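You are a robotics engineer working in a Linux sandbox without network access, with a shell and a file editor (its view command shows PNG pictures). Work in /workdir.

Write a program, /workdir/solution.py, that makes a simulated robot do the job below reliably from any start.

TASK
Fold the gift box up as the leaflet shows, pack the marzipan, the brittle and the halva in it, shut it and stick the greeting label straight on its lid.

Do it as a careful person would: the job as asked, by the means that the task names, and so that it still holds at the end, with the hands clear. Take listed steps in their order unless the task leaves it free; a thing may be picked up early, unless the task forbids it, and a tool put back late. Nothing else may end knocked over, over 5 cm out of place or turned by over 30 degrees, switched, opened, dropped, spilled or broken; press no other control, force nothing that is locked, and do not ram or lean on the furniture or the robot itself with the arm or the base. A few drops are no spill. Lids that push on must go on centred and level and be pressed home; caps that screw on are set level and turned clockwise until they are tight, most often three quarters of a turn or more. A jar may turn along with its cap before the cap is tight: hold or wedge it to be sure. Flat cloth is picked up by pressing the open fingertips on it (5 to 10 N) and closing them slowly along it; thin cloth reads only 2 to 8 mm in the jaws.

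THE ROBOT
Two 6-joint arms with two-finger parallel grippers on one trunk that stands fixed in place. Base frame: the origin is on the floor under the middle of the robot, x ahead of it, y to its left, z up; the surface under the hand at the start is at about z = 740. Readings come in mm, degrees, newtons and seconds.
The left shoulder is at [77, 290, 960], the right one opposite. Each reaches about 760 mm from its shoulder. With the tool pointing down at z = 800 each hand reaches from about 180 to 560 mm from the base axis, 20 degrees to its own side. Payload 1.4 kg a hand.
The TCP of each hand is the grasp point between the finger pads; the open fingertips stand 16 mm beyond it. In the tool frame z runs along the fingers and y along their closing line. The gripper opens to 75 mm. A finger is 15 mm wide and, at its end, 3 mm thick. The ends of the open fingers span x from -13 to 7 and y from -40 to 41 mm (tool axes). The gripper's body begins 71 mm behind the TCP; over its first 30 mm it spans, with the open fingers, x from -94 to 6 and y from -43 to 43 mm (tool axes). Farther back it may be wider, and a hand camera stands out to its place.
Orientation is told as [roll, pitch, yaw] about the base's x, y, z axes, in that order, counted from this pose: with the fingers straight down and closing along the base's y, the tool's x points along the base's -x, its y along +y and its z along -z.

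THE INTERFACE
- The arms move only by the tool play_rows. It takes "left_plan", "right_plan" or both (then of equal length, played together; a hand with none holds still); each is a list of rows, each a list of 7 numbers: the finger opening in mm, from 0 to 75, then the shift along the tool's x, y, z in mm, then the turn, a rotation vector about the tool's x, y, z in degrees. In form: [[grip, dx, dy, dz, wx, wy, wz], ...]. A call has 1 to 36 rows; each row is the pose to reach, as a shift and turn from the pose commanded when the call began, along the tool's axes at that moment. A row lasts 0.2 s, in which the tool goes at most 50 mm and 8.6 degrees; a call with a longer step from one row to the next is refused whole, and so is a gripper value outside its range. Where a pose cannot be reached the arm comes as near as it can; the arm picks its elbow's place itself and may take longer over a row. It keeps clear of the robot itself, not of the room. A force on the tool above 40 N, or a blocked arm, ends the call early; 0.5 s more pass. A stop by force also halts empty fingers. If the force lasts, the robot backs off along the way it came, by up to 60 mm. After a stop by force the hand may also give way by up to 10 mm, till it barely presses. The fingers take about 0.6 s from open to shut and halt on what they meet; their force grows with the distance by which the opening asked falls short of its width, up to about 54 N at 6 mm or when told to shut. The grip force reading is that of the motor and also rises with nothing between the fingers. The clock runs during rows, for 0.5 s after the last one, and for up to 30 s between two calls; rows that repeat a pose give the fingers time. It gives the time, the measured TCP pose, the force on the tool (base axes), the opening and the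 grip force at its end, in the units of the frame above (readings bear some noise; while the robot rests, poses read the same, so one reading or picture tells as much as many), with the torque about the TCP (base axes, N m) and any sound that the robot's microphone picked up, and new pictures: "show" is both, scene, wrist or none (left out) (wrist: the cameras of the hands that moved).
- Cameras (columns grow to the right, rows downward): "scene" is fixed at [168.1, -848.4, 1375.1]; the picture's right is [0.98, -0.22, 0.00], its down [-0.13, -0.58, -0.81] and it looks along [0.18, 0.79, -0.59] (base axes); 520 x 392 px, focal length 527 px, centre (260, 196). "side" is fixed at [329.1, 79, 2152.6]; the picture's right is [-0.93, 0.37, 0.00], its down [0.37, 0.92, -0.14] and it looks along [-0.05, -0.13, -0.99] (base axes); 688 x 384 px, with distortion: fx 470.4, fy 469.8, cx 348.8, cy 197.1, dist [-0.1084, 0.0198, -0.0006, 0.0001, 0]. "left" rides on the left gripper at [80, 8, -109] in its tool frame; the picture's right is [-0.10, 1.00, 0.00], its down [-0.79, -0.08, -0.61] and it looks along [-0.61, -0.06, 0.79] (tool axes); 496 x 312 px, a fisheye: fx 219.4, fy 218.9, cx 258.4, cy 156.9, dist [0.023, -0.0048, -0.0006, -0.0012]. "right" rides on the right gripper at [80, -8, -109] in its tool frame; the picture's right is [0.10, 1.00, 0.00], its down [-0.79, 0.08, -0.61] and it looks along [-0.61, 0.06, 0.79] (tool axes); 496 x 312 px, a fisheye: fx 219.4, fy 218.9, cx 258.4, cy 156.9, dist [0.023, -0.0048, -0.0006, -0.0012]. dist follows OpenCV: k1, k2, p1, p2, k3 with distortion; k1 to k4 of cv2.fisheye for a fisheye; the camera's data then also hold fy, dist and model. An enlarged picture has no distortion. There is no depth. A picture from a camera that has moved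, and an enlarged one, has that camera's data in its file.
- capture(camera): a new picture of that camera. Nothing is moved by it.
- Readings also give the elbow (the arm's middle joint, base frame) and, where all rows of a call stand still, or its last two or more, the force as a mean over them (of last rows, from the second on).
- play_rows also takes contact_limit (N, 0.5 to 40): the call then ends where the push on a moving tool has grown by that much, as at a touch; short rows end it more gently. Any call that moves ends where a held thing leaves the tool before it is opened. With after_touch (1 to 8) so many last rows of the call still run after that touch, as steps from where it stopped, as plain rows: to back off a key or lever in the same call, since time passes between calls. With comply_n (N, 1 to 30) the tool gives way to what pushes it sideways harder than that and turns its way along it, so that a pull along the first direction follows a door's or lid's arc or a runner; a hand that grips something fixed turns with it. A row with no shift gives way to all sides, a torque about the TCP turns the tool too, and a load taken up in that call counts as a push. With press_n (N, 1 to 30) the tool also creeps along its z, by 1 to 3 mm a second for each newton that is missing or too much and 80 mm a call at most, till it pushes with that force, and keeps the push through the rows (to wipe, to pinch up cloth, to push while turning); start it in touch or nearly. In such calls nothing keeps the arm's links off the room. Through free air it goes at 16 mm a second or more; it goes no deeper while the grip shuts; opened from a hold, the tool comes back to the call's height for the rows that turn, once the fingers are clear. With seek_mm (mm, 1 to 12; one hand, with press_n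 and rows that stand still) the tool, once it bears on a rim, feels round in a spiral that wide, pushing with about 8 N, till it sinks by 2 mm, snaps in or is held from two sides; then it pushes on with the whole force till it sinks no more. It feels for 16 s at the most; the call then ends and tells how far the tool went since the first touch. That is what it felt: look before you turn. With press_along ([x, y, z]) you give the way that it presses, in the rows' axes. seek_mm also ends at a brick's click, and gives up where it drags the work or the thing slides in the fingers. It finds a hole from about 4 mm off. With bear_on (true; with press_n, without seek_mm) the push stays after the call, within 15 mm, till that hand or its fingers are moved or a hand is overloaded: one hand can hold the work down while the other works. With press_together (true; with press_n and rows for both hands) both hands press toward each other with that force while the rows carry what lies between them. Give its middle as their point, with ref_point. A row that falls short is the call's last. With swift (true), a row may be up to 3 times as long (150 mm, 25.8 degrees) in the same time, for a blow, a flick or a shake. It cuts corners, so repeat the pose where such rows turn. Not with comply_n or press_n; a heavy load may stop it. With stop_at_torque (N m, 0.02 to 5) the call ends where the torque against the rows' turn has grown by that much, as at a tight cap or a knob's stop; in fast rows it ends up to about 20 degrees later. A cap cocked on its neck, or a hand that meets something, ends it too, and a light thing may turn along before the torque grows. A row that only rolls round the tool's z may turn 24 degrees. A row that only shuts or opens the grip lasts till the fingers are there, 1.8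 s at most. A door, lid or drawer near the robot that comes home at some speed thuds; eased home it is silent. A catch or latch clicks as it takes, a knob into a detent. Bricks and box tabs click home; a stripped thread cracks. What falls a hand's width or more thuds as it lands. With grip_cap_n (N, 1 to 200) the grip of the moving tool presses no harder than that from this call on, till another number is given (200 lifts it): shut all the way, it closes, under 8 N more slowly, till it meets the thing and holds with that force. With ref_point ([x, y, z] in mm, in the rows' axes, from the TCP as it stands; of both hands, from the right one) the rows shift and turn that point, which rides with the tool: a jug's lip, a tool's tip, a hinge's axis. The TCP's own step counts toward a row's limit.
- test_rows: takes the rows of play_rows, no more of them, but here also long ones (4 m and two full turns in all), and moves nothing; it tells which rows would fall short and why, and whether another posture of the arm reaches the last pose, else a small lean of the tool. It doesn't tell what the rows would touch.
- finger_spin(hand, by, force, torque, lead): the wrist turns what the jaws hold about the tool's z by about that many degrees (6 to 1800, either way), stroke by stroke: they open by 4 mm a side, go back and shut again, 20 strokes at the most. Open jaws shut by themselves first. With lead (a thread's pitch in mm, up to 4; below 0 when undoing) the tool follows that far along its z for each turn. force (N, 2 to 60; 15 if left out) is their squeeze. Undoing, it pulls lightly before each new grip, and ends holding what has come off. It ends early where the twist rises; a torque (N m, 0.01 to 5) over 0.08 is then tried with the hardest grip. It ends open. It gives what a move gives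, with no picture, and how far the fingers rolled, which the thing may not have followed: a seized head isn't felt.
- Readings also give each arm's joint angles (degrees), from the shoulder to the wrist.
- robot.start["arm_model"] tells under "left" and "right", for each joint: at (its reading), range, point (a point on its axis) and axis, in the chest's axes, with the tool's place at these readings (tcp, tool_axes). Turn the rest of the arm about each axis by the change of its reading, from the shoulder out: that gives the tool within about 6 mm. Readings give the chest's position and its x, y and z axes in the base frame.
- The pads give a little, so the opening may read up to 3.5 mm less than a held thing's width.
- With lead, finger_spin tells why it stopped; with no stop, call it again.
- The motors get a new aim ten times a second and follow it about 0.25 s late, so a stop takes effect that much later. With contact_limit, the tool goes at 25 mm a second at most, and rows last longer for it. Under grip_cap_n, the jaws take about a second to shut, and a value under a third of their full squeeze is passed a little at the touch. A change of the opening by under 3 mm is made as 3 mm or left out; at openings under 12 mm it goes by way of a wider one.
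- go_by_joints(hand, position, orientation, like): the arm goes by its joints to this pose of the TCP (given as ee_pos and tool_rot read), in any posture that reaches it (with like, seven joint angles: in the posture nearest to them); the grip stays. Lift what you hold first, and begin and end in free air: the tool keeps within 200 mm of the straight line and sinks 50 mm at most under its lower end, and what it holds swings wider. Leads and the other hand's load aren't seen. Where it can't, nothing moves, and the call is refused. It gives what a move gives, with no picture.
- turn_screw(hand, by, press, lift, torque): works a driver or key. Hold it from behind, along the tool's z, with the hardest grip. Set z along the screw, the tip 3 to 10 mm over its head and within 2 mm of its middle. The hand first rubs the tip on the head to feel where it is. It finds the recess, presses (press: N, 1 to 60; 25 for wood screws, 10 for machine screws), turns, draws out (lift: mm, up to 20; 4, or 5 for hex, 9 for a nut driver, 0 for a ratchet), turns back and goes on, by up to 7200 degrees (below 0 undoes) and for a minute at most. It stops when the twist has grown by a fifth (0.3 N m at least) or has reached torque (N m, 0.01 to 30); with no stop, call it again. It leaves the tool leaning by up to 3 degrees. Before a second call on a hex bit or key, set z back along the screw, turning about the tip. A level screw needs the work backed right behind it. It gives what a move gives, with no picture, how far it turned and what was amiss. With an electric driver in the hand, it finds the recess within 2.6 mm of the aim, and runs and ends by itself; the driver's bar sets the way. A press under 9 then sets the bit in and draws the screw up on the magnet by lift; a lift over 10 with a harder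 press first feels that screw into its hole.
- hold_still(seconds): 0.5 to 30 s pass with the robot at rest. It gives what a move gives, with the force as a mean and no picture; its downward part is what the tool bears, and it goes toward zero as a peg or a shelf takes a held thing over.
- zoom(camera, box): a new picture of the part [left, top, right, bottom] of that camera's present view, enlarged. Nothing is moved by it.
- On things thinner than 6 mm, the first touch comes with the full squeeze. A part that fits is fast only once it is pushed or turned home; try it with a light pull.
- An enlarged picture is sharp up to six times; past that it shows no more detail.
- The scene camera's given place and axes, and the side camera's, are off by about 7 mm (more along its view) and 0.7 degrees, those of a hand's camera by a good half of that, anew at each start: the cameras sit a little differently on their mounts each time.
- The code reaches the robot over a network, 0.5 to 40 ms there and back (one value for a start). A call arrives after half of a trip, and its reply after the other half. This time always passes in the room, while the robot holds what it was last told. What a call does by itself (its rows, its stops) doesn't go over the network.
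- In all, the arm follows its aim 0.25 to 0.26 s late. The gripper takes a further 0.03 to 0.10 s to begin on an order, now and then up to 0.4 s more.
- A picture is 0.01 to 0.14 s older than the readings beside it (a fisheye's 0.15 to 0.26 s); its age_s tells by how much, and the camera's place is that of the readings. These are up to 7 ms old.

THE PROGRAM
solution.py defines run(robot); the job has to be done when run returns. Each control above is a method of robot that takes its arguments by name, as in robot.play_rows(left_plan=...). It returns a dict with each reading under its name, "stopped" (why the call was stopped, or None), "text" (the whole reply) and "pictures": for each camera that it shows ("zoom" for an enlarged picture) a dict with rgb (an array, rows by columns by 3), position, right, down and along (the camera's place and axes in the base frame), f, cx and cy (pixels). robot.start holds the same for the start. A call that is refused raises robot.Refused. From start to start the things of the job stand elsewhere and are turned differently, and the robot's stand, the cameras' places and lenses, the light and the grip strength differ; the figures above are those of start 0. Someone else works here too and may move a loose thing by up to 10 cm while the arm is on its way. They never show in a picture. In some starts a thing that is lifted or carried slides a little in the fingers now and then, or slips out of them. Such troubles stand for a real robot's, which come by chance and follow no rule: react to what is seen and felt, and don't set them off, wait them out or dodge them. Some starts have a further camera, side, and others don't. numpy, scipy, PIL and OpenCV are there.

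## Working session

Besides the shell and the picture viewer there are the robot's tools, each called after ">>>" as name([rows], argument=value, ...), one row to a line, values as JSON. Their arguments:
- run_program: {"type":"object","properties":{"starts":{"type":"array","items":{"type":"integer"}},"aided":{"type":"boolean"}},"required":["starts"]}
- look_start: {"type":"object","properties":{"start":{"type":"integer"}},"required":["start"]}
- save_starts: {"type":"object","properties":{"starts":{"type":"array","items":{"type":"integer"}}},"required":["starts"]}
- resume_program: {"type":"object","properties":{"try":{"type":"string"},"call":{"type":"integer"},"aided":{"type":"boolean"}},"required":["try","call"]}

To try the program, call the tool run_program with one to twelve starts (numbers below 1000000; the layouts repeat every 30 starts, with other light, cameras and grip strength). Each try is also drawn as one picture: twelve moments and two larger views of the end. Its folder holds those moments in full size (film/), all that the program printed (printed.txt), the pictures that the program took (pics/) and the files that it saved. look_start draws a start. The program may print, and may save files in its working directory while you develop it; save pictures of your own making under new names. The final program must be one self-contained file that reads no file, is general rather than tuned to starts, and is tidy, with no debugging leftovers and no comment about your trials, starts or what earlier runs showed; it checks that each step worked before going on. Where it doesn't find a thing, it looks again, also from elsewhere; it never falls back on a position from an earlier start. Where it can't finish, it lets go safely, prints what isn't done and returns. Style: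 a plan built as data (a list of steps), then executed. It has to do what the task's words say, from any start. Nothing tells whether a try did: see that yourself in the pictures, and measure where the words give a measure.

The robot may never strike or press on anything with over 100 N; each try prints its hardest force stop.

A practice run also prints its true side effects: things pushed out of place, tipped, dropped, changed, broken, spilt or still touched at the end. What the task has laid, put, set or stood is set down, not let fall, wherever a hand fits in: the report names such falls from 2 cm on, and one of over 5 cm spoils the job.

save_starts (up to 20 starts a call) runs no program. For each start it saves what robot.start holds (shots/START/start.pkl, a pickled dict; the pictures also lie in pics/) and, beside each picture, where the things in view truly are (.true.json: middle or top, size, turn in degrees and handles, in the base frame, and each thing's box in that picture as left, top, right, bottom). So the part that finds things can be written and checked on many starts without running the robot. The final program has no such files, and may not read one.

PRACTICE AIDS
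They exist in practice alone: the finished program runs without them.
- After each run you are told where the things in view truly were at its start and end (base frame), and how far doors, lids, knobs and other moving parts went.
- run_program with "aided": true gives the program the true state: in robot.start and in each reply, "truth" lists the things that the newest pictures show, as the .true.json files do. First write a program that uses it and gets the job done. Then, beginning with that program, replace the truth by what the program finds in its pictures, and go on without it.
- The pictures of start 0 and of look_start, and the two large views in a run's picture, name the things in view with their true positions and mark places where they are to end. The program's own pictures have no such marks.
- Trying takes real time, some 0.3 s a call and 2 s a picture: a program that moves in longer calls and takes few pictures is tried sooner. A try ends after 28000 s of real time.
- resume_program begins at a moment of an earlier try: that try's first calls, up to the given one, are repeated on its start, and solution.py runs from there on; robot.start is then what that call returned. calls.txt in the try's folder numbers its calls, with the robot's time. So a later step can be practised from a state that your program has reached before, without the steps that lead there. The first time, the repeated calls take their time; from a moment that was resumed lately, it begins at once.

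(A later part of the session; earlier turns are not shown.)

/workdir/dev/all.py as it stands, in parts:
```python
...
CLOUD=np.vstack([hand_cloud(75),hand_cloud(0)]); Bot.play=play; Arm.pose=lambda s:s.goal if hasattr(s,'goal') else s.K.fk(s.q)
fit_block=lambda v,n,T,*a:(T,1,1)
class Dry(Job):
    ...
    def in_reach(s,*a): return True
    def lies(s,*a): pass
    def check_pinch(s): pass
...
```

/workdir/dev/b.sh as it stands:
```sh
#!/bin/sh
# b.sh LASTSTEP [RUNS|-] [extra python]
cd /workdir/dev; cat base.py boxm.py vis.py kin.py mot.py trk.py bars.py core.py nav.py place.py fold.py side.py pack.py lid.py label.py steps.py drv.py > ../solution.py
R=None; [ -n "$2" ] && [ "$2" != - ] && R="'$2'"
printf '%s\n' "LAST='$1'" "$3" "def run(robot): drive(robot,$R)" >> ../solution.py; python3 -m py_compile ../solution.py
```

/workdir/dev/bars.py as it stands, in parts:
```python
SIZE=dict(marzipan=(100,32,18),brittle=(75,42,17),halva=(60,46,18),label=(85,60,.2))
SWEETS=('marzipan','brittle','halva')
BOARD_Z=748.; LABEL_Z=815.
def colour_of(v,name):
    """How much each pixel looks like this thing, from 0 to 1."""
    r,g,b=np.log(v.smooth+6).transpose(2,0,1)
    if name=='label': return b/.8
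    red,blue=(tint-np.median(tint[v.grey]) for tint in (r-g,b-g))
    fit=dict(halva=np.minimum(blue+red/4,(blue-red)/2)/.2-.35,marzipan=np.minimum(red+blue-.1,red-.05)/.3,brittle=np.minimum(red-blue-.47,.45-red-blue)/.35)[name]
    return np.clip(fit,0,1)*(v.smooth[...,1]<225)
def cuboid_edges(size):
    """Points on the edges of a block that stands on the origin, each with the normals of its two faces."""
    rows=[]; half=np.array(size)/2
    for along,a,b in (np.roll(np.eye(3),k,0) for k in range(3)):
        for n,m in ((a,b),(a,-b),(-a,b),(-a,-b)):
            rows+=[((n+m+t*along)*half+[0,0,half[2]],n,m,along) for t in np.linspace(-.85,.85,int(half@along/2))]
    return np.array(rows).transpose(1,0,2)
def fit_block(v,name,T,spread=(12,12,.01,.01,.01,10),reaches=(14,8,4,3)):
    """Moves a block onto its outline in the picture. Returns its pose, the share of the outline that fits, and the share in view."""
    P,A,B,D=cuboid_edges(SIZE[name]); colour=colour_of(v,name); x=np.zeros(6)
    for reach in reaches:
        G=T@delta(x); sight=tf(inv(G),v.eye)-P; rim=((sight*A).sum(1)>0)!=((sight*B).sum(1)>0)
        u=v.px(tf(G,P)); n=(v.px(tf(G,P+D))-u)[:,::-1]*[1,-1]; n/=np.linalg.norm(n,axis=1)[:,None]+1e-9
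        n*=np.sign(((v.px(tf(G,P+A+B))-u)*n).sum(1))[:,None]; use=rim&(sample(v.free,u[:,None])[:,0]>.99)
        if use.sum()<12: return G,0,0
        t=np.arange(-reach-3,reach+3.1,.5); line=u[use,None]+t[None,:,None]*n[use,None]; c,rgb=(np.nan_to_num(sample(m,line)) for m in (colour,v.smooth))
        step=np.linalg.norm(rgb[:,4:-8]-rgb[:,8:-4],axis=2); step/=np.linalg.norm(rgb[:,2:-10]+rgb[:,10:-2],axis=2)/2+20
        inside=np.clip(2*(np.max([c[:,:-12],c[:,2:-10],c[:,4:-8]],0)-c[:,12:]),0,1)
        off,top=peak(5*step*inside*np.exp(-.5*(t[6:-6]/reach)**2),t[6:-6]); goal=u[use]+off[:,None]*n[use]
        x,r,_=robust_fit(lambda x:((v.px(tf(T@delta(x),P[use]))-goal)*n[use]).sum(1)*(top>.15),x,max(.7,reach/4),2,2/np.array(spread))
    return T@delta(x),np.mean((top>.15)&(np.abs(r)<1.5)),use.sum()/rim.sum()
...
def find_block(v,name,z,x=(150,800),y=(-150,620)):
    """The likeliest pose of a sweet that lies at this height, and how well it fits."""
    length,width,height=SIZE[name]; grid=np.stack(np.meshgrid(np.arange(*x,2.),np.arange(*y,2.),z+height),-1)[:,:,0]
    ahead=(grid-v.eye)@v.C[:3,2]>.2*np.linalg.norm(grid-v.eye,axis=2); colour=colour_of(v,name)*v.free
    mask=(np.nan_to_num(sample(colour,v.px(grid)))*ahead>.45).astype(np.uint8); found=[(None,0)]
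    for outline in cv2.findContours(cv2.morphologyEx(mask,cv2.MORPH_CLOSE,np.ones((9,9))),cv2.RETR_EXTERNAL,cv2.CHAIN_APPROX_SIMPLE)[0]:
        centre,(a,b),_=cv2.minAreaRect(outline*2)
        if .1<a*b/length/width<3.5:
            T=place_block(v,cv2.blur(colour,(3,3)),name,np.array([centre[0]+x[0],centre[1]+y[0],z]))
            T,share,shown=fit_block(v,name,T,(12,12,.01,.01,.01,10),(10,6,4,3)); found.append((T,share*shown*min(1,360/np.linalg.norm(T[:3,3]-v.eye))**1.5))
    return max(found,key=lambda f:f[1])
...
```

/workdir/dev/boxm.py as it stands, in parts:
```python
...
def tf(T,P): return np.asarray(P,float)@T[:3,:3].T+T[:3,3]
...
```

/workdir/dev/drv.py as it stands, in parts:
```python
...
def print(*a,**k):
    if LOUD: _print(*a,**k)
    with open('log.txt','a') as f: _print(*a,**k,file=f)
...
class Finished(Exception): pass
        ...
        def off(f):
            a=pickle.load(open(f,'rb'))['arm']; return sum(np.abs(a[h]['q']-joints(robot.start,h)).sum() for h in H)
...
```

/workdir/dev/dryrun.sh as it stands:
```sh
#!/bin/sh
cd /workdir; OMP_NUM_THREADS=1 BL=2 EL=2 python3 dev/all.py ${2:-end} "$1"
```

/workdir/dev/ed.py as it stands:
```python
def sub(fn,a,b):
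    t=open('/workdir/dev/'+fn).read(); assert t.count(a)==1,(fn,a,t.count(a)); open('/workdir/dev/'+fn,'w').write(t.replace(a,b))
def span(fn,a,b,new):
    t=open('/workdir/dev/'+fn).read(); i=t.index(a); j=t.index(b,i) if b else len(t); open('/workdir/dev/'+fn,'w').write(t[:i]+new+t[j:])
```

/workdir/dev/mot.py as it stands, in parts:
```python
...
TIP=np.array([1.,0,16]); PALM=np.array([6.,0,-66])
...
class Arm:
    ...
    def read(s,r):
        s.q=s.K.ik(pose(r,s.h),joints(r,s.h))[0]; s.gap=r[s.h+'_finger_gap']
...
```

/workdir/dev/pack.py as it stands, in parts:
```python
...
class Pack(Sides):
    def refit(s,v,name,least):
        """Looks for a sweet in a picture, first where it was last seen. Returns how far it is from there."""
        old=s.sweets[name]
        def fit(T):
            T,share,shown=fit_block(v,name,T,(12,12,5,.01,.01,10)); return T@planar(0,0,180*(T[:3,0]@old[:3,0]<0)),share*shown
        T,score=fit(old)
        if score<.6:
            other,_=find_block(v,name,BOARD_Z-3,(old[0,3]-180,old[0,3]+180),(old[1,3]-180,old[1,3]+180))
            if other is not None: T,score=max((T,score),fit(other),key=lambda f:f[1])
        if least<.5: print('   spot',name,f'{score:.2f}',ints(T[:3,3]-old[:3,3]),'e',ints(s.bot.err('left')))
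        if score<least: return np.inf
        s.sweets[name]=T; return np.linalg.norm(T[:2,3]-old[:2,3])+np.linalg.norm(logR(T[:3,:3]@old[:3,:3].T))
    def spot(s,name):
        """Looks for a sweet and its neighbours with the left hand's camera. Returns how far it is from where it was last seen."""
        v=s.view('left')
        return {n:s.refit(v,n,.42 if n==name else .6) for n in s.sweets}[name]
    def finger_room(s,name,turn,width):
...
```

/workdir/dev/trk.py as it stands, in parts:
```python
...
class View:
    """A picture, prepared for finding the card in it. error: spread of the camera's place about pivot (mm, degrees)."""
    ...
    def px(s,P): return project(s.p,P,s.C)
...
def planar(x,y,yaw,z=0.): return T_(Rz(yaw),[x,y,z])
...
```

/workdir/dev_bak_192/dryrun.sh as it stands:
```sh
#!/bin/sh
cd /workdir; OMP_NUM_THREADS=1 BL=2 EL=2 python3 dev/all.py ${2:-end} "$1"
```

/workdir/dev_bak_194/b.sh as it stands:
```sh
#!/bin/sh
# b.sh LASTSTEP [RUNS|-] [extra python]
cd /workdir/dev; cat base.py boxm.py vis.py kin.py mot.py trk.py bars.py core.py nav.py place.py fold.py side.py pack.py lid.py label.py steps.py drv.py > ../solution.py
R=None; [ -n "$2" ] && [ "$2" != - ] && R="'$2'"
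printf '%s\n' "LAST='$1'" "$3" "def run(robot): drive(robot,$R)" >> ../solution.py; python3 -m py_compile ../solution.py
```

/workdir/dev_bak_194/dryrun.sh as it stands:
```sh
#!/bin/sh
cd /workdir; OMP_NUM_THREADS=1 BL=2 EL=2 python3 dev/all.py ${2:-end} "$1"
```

View /workdir/v/a.png

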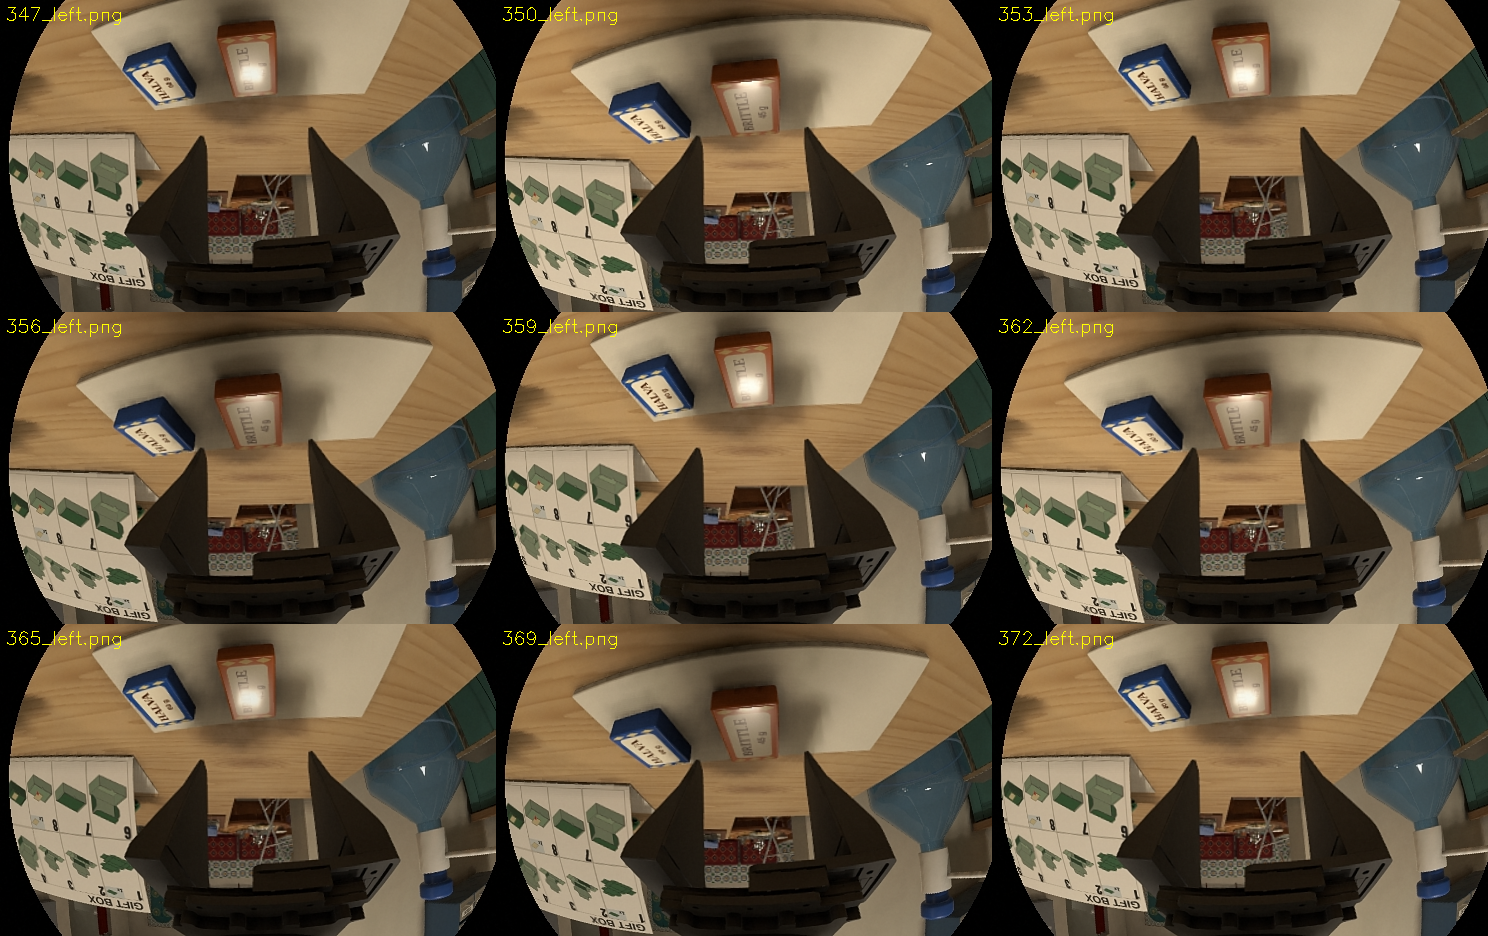

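```bash
cd /workdir/dev; cat > x4.py <<'E'
import glob,sys
exec(''.join(open(f+'.py').read() for f in 'base boxm vis kin mot trk bars'.split()))
V=[v for v in pickle.load(open('/workdir/runs/196_start92/views.pkl','rb')) if 'pick' in v[0]]
ims=[]
def mk(x):
    step,cam,p,C,hands,things=x; return View(p,C,[(T,g,h==cam) for h,(T,g) in hands.items()])
for x in V[2:4]:
    v=mk(x); t=x[5]['brittle']; T=planar(*t['centre'][:2],t['yaw'],BOARD_Z); G,share,shown=fit_block(v,'brittle',T,(12,12,5,.01,.01,10)); print(x[0],share,shown,G[:3,3]-T[:3,3])
    c=colour_of(v,'brittle'); im=np.hstack([v.p['rgb'][:170,130:370],np.dstack([c[:170,130:370]*255]*3).astype(np.uint8)]); ims.append(cv2.resize(im,None,fx=2.5,fy=2.5))
    r,g,b=np.log(v.smooth+6).transpose(2,0,1); print('grey',np.median((r-g)[v.grey]),np.median((b-g)[v.grey]))
    for P in ([0,19.5,17],[25,19.5,17],[0,-19.5,17],[36,0,17],[-36,0,17],[37.5,0,8],[0,30,0],[0,-30,0],[-45,0,0],[120,0,-8]):
        u=v.px(tf(G,P)).astype(int); 
        if 0<=u[1]<312: print(P,v.smooth[u[1],u[0]].round(),f'{(r-g)[u[1],u[0]]:.2f} {(b-g)[u[1],u[0]]:.2f} {c[u[1],u[0]]:.2f}')
cv2.imwrite('/workdir/v/a.png',np.vstack(ims)[:,:,::-1])
E
python3 x4.py; cat swt.py
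```

```text
35pick 0.609375 1.0 [ 3.  10.7 -1.8]
grey 0.18014443 -0.28261554
[0, 19.5, 17] [115.  62.  34.] 0.57 -0.54 0.50
[25, 19.5, 17] [113.  58.  28.] 0.61 -0.65 0.94
[0, -19.5, 17] [141. 106.  86.] 0.28 -0.20 0.00
[36, 0, 17] [133.  99.  63.] 0.28 -0.42 0.00
[-36, 0, 17] [133. 109.  79.] 0.19 -0.30 0.00
[37.5, 0, 8] [59. 25.  5.] 0.75 -1.02 1.00
[0, 30, 0] [93. 81. 63.] 0.13 -0.23 0.00
[0, -30, 0] [101.  87.  68.] 0.14 -0.24 0.00
[-45, 0, 0] [179. 160. 134.] 0.11 -0.17 0.00
35pick 0.5625 1.0 [ 2.7  9.7 -2.8]
grey 0.1902628 -0.30181336
[0, 19.5, 17] [98. 52. 27.] 0.59 -0.57 0.56
[25, 19.5, 17] [92. 49. 24.] 0.59 -0.60 0.65
[0, -19.5, 17] [122.  81.  61.] 0.39 -0.26 0.00
[36, 0, 17] [131. 104.  75.] 0.21 -0.31 0.00
[-36, 0, 17] [115.  87.  56.] 0.26 -0.40 0.00
[37.5, 0, 8] [50. 19.  3.] 0.79 -1.07 1.00
[0, 30, 0] [73. 62. 47.] 0.14 -0.24 0.00
[0, -30, 0] [87. 74. 57.] 0.14 -0.25 0.00
[-45, 0, 0] [129. 113.  87.] 0.13 -0.25 0.00
exec(open('/workdir/dev/lib.py').read())
import collections,time
S_=pickle.load(open('/workdir/v/sweetset.pkl','rb')); R=collections.defaultdict(list); t0=time.time(); bad=[]
for i,(run,step,cam,p,C,hands,things) in enumerate(S_):
    w=View(p,C,[(*hands[h],h==cam) for h in H])
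    for n in SWEETS:
        if n not in things: continue
        t=things[n]
        if t['centre'][1]<130 or t['tilt']>10 or t['centre'][2]>765: continue
        T0=planar(*t['centre'][:2],t['yaw'],t['centre'][2]-9); u=w.px(tf(T0,corners(-np.array(SIZE[n])*[.5,.5,0],np.array(SIZE[n])*[.5,.5,1])))
        vis=np.nan_to_num(sample(w.free,u[:,None])).mean()*((T0[:3,3]-w.eye)@w.C[:3,2]>0)
        T,sc=find_block(w,n,746,(150,800),(-150,560)); ok=T is not None and np.linalg.norm(T[:2,3]-T0[:2,3])<25 and abs((np.degrees(np.arctan2(T[1,0],T[0,0]))-t['yaw']+90)%180-90)<10
        R[n,vis>.8].append((ok,sc))
        if (vis>.8 and not(ok and sc>.6)) or (not ok and sc>.4): bad.append((i,n[:4],int(ok),round(float(sc),2),round(float(vis),1)))
for k in sorted(R):
    ok,sc=np.array(R[k]).T; ok=ok>0; print(k,len(ok),'good',(ok&(sc>.6)).sum(),'weak',(ok&(sc<=.6)).sum(),'false>.4',(~ok&(sc>.4)).sum(),'maxfalse',round(sc[~ok].max(initial=0),2),'med',np.round(np.quantile(sc[ok],[.1,.5]),2) if ok.any() else '')
print(round(time.time()-t0),bad[:30])
```

View /workdir/v/a.png

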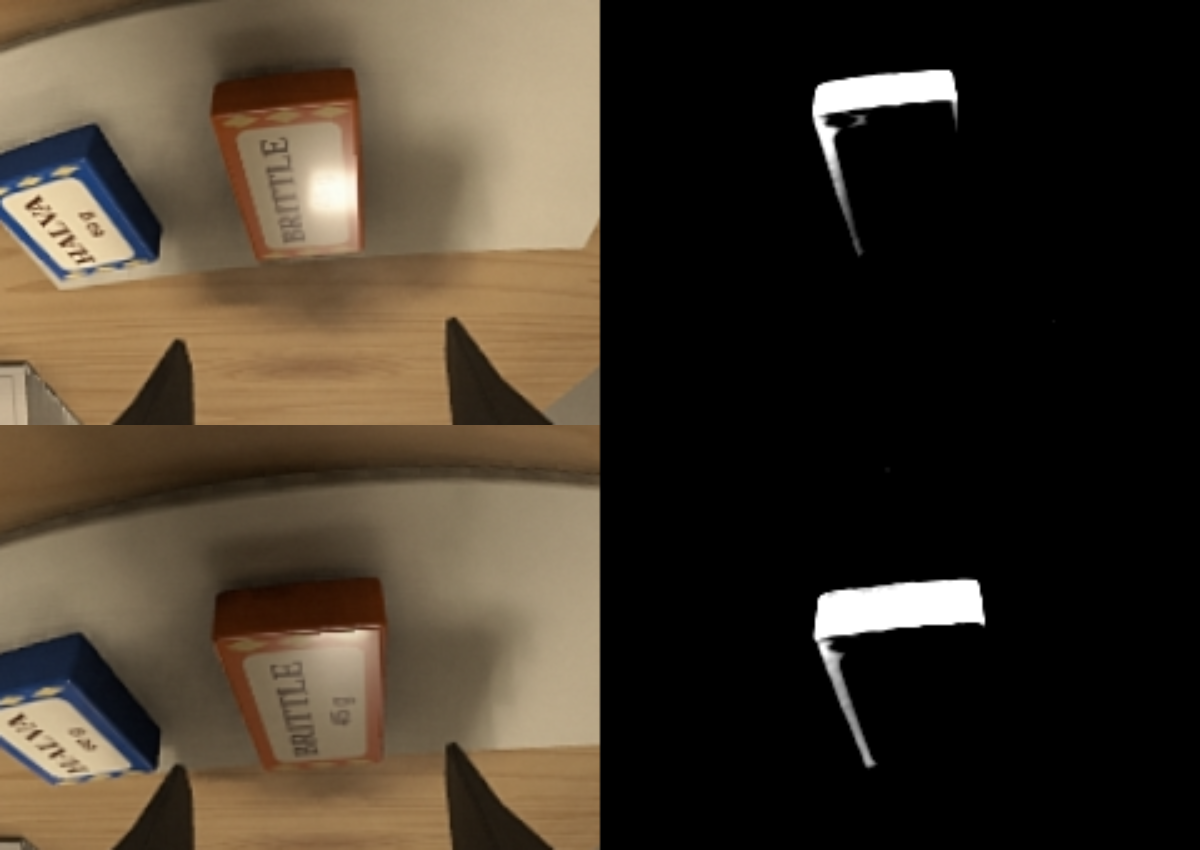

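```bash
cd /workdir/dev; cat lib.py | head -5 | cut -c1-200; (OMP_NUM_THREADS=1 python3 swt.py > /tmp/old.txt 2>&1 &) ; sleep 3; python3 - <<'E'
exec(open('/workdir/dev/ed.py').read())
sub('bars.py',"def cuboid_edges(size):",'''def tint_of(v,name):
    """A measure that falls from a thing to its surroundings, even where glare pales its colour."""
    return colour_of(v,name)+np.log(v.smooth+6)@TINT[name]
def cuboid_edges(size):''')
sub('bars.py',"P,A,B,D=cuboid_edges(SIZE[name]); colour=colour_of(v,name)","P,A,B,D=cuboid_edges(SIZE[name]); colour=tint_of(v,name)")
sub('bars.py',"def colour_of(v,name):","# The weights of red, green and blue in the tint that sets each thing off.\nTINT=dict(marzipan=(1,-2,1),brittle=(2,-2,0),halva=(-1,0,1),label=(0,0,0))\ndef colour_of(v,name):")
sub('bars.py',"np.log(v.smooth+6)@TINT[name]","np.log(v.smooth+6)@np.float32(TINT[name])")
E
python3 x4.py | grep pick; OMP_NUM_THREADS=1 python3 swt.py; echo; cat /tmp/old.txt
```

```text
import sys,glob
for f in ('base','boxm','vis','kin','mot','trk','bars'): exec(open(f'/workdir/dev/{f}.py').read())
exec(open('/workdir/dev/ortho.py').read().split('from base import *')[1])
def shot(i):
    d=pickle.load(open(f'/workdir/shots/{i}/start.pkl','rb')); T={}
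35pick 0.921875 1.0 [ 3.7 10.5 -2.8]
35pick 0.875 1.0 [ 3.3  9.6 -3.3]
('brittle', np.False_) 20 good 1 weak 7 false>.4 2 maxfalse 0.45 med [0.4 0.5]
('brittle', np.True_) 66 good 60 weak 0 false>.4 6 maxfalse 0.56 med [0.8 0.9]
('halva', np.False_) 25 good 10 weak 6 false>.4 1 maxfalse 0.41 med [0.5 0.7]
('halva', np.True_) 100 good 90 weak 7 false>.4 1 maxfalse 0.53 med [0.7 0.9]
('marzipan', np.False_) 15 good 6 weak 4 false>.4 0 maxfalse 0.0 med [0.5 0.7]
('marzipan', np.True_) 53 good 45 weak 8 false>.4 0 maxfalse 0.0 med [0.5 0.9]
20 [(1, 'marz', 1, 0.49, 1.0), (10, 'marz', 1, 0.57, 1.0), (25, 'brit', 0, 0.41, 1.0), (28, 'halv', 1, 0.6, 1.0), (29, 'halv', 1, 0.51, 0.9), (32, 'brit', 0, 0.45, 0.5), (32, 'halv', 0, 0.41, 0.5), (34, 'halv', 0, 0.53, 1.0), (41, 'brit', 0, 0.56, 1.0), (41, 'halv', 1, 0.52, 1.0), (42, 'marz', 1, 0.59, 0.9), (42, 'brit', 0, 0.42, 0.5), (43, 'brit', 0, 0.53, 1.0), (43, 'halv', 1, 0.6, 1.0), (45, 'brit', 0, 0.43, 1.0), (45, 'halv', 0, 0.39, 1.0), (87, 'brit', 0, 0.53, 1.0), (88, 'brit', 0, 0.42, 1.0), (88, 'halv', 0, 0.31, 1.0), (102, 'halv', 1, 0.53, 1.0), (103, 'halv', 1, 0.48, 1.0), (106, 'marz', 1, 0.49, 1.0), (110, 'halv', 1, 0.53, 1.0), (111, 'marz', 1, 0.41, 1.0), (113, 'marz', 1, 0.51, 1.0), (120, 'marz', 1, 0.41, 0.9), (122, 'marz', 1, 0.36, 0.9)]

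('brittle', np.False_) 20 good 1 weak 7 false>.4 0 maxfalse 0.27 med [0.4 0.5]
('brittle', np.True_) 66 good 58 weak 2 false>.4 0 maxfalse 0.36 med [0.7 0.9]
('halva', np.False_) 25 good 10 weak 6 false>.4 0 maxfalse 0.4 med [0.4 0.7]
('halva', np.True_) 100 good 90 weak 7 false>.4 0 maxfalse 0.3 med [0.7 0.9]
('marzipan', np.False_) 15 good 5 weak 5 false>.4 0 maxfalse 0.0 med [0.4 0.6]
('marzipan', np.True_) 53 good 41 weak 12 false>.4 0 maxfalse 0.0 med [0.5 0.9]
20 [(1, 'marz', 1, 0.49, 1.0), (8, 'halv', 1, 0.6, 1.0), (10, 'marz', 1, 0.58, 1.0), (11, 'marz', 1, 0.57, 0.9), (25, 'brit', 0, 0.36, 1.0), (28, 'halv', 1, 0.57, 1.0), (29, 'halv', 1, 0.45, 0.9), (33, 'brit', 1, 0.56, 1.0), (34, 'halv', 0, 0.28, 1.0), (41, 'brit', 0, 0.33, 1.0), (41, 'halv', 1, 0.53, 1.0), (42, 'marz', 1, 0.56, 0.9), (43, 'brit', 0, 0.34, 1.0), (45, 'marz', 1, 0.59, 1.0), (45, 'brit', 0, 0.3, 1.0), (45, 'halv', 0, 0.2, 1.0), (80, 'brit', 1, 0.58, 1.0), (87, 'brit', 0, 0.34, 1.0), (88, 'marz', 1, 0.59, 1.0), (88, 'brit', 0, 0.3, 1.0), (88, 'halv', 0, 0.3, 1.0), (102, 'halv', 1, 0.48, 1.0), (103, 'halv', 1, 0.47, 1.0), (106, 'marz', 1, 0.47, 1.0), (109, 'marz', 1, 0.59, 1.0), (110, 'halv', 1, 0.53, 1.0), (111, 'marz', 1, 0.39, 1.0), (113, 'marz', 1, 0.5, 1.0), (120, 'marz', 1, 0.39, 0.9), (122, 'marz', 1, 0.38, 0.9)]
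```

```bash
cd /workdir/dev; python3 - <<'E'
exec(open('/workdir/dev/ed.py').read())
sub('bars.py',"def fit_block(v,name,T,spread=(12,12,.01,.01,.01,10),reaches=(14,8,4,3)):","def fit_block(v,name,T,spread=(12,12,.01,.01,.01,10),reaches=(14,8,4,3),cue=tint_of):")
sub('bars.py',"colour=tint_of(v,name)","colour=cue(v,name)")
sub('bars.py',"(10,6,4,3)); found.append","(10,6,4,3),colour_of); found.append")
sub('pack.py',"        if score<.6:\n","        if score<.8:\n")
sub('pack.py',"s.refit(v,n,.42 if n==name else .6)","s.refit(v,n,.5 if n==name else .65)")
sub('pack.py',"if least<.5: print","if least<.6: print")
E
cat > x5.py <<'E'
exec(open('/workdir/dev/lib.py').read())
import multiprocessing as mp
def one(f):
    rng=np.random.default_rng(1); out=[]
    V=[v for v in pickle.load(open(f,'rb')) if 'pick' in v[0] and v[1]=='left']
    for step,cam,p,C,hands,things in V:
        w=View(p,C,[(*hands[h],h==cam) for h in H]); tip=tf(hands['left'][0],TIP)
        n=min((n for n in SWEETS if n in things),key=lambda n:np.linalg.norm(things[n]['centre'][:2]-tip[:2])); t=things[n]
        if np.linalg.norm(t['centre'][:2]-tip[:2])>22: continue
        T0,s0,v0=fit_block(w,n,planar(*t['centre'][:2],t['yaw'],BOARD_Z),(12,12,5,.01,.01,10)); T1,s1,v1=fit_block(w,n,T0,(12,12,5,.01,.01,10),cue=colour_of)
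        row=[s0*v0,s1*v1,np.linalg.norm(T0[:2,3]-T1[:2,3])]
        for k in range(3):
            a=rng.uniform(0,360); old=T0@planar(*rng.uniform(15,70)*np.array(sincos(a)),rng.uniform(-10,10))
            T,s,v=fit_block(w,n,old,(12,12,5,.01,.01,10)); sc=first=s*v; wrong1=np.linalg.norm(T[:2,3]-T0[:2,3])>6
            if sc<.8:
                o,_=find_block(w,n,745,(old[0,3]-180,old[0,3]+180),(old[1,3]-180,old[1,3]+180))
                if o is not None:
                    T2,s,v=fit_block(w,n,o,(12,12,5,.01,.01,10))
                    if s*v>sc: T,sc=T2,s*v
            out.append(row+[first*wrong1,sc,np.linalg.norm(T[:2,3]-T0[:2,3])])
    return out
def sincos(a): return np.sin(np.radians(a)),np.cos(np.radians(a))
R=np.array(sum(mp.Pool(2).map(one,sorted(glob.glob('/workdir/runs/19[36]_*/views.pkl')+glob.glob('/workdir/runs/187_*/views.pkl'))),[]))
q=lambda x:np.round(np.quantile(x,[0,.05,.5,.95,1]),2).tolist()
print(len(R),'new',q(R[:,0]),'old',q(R[:,1]),'shift',q(R[:,2]),'wrong first',q(R[:,3]),'accepted wrong',((R[:,4]>.5)&(R[:,5]>6)).sum(),'missed',(R[:,4]<=.5).sum(), np.round(R[(R[:,4]>.5)&(R[:,5]>6)][:,3:],2).tolist())
E
OMP_NUM_THREADS=1 python3 x5.py
```

```text
291 new [0.33, 0.52, 0.96, 1.0, 1.0] old [0.12, 0.41, 0.92, 0.99, 1.0] shift [0.0, 0.03, 0.18, 1.47, 4.51] wrong first [0.0, 0.0, 0.3, 0.59, 1.0] accepted wrong 22 missed 4 [[0.3, 0.9, 21.08], [0.18, 0.9, 21.09], [0.45, 0.9, 21.06], [0.42, 1.0, 28.36], [0.51, 1.0, 28.36], [1.0, 1.0, 28.32], [0.2, 1.0, 22.53], [0.36, 1.0, 22.53], [0.33, 1.0, 22.53], [0.38, 0.98, 26.24], [0.97, 0.97, 26.23], [0.14, 0.97, 26.24], [0.0, 0.98, 16.36], [0.0, 0.98, 16.36], [0.7, 0.98, 16.36], [0.37, 0.98, 14.13], [0.08, 0.98, 14.13], [0.17, 0.98, 14.13], [0.81, 0.81, 15.72], [1.0, 1.0, 25.29], [1.0, 1.0, 25.4], [0.03, 1.0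, 25.3]]
```

```bash
cd /workdir; dev/b.sh end - 'MAXT=4; PEEK=0'; sed -i 's/    def lies(s,\*a): pass/    def lies(s,*a): pass\n    def touch_down(s,**p): return dict.fromkeys(p,-1.5)/' dev/all.py; dev/dryrun.sh "[7,23]" 2>&1 | tail -5 | cut -c1-300
```

```text
    for l in mp.Pool(2).imap(one,eval(sys.argv[2]) if len(sys.argv)>2 else range(30)): _print(l)
             ~~~~~~~~~~~~~~~^^^^^^^^^^^^^^^^^^^^^^^^^^^^^^^^^^^^^^^^^^^^^^^^^^^^^^^^^
    raise value
TypeError: <lambda>() got an unexpected keyword argument 'reaches'
```

```bash
cd /workdir; sed -i 's/^fit_block=lambda v,n,T,\*a:/fit_block=lambda v,n,T,*a,**k:/' dev/all.py; dev/dryrun.sh "[7,23]" 2>&1 | tail -5 | cut -c1-300
```

```text
7 317,-31,-7 >390,0,10 >right >right 10 >right >right >390,0,10 >372,-20,5 | raise_front:rb1 roll_sidel:lq158 fold_tuckr:rq157 stick_label:rq161
23 450,-157,-11 D390,-107,9 >390,-107,9 >right >left -5 >left >left >390,-107,9 >375,-20,5 | fold_tuckr:rq156
```

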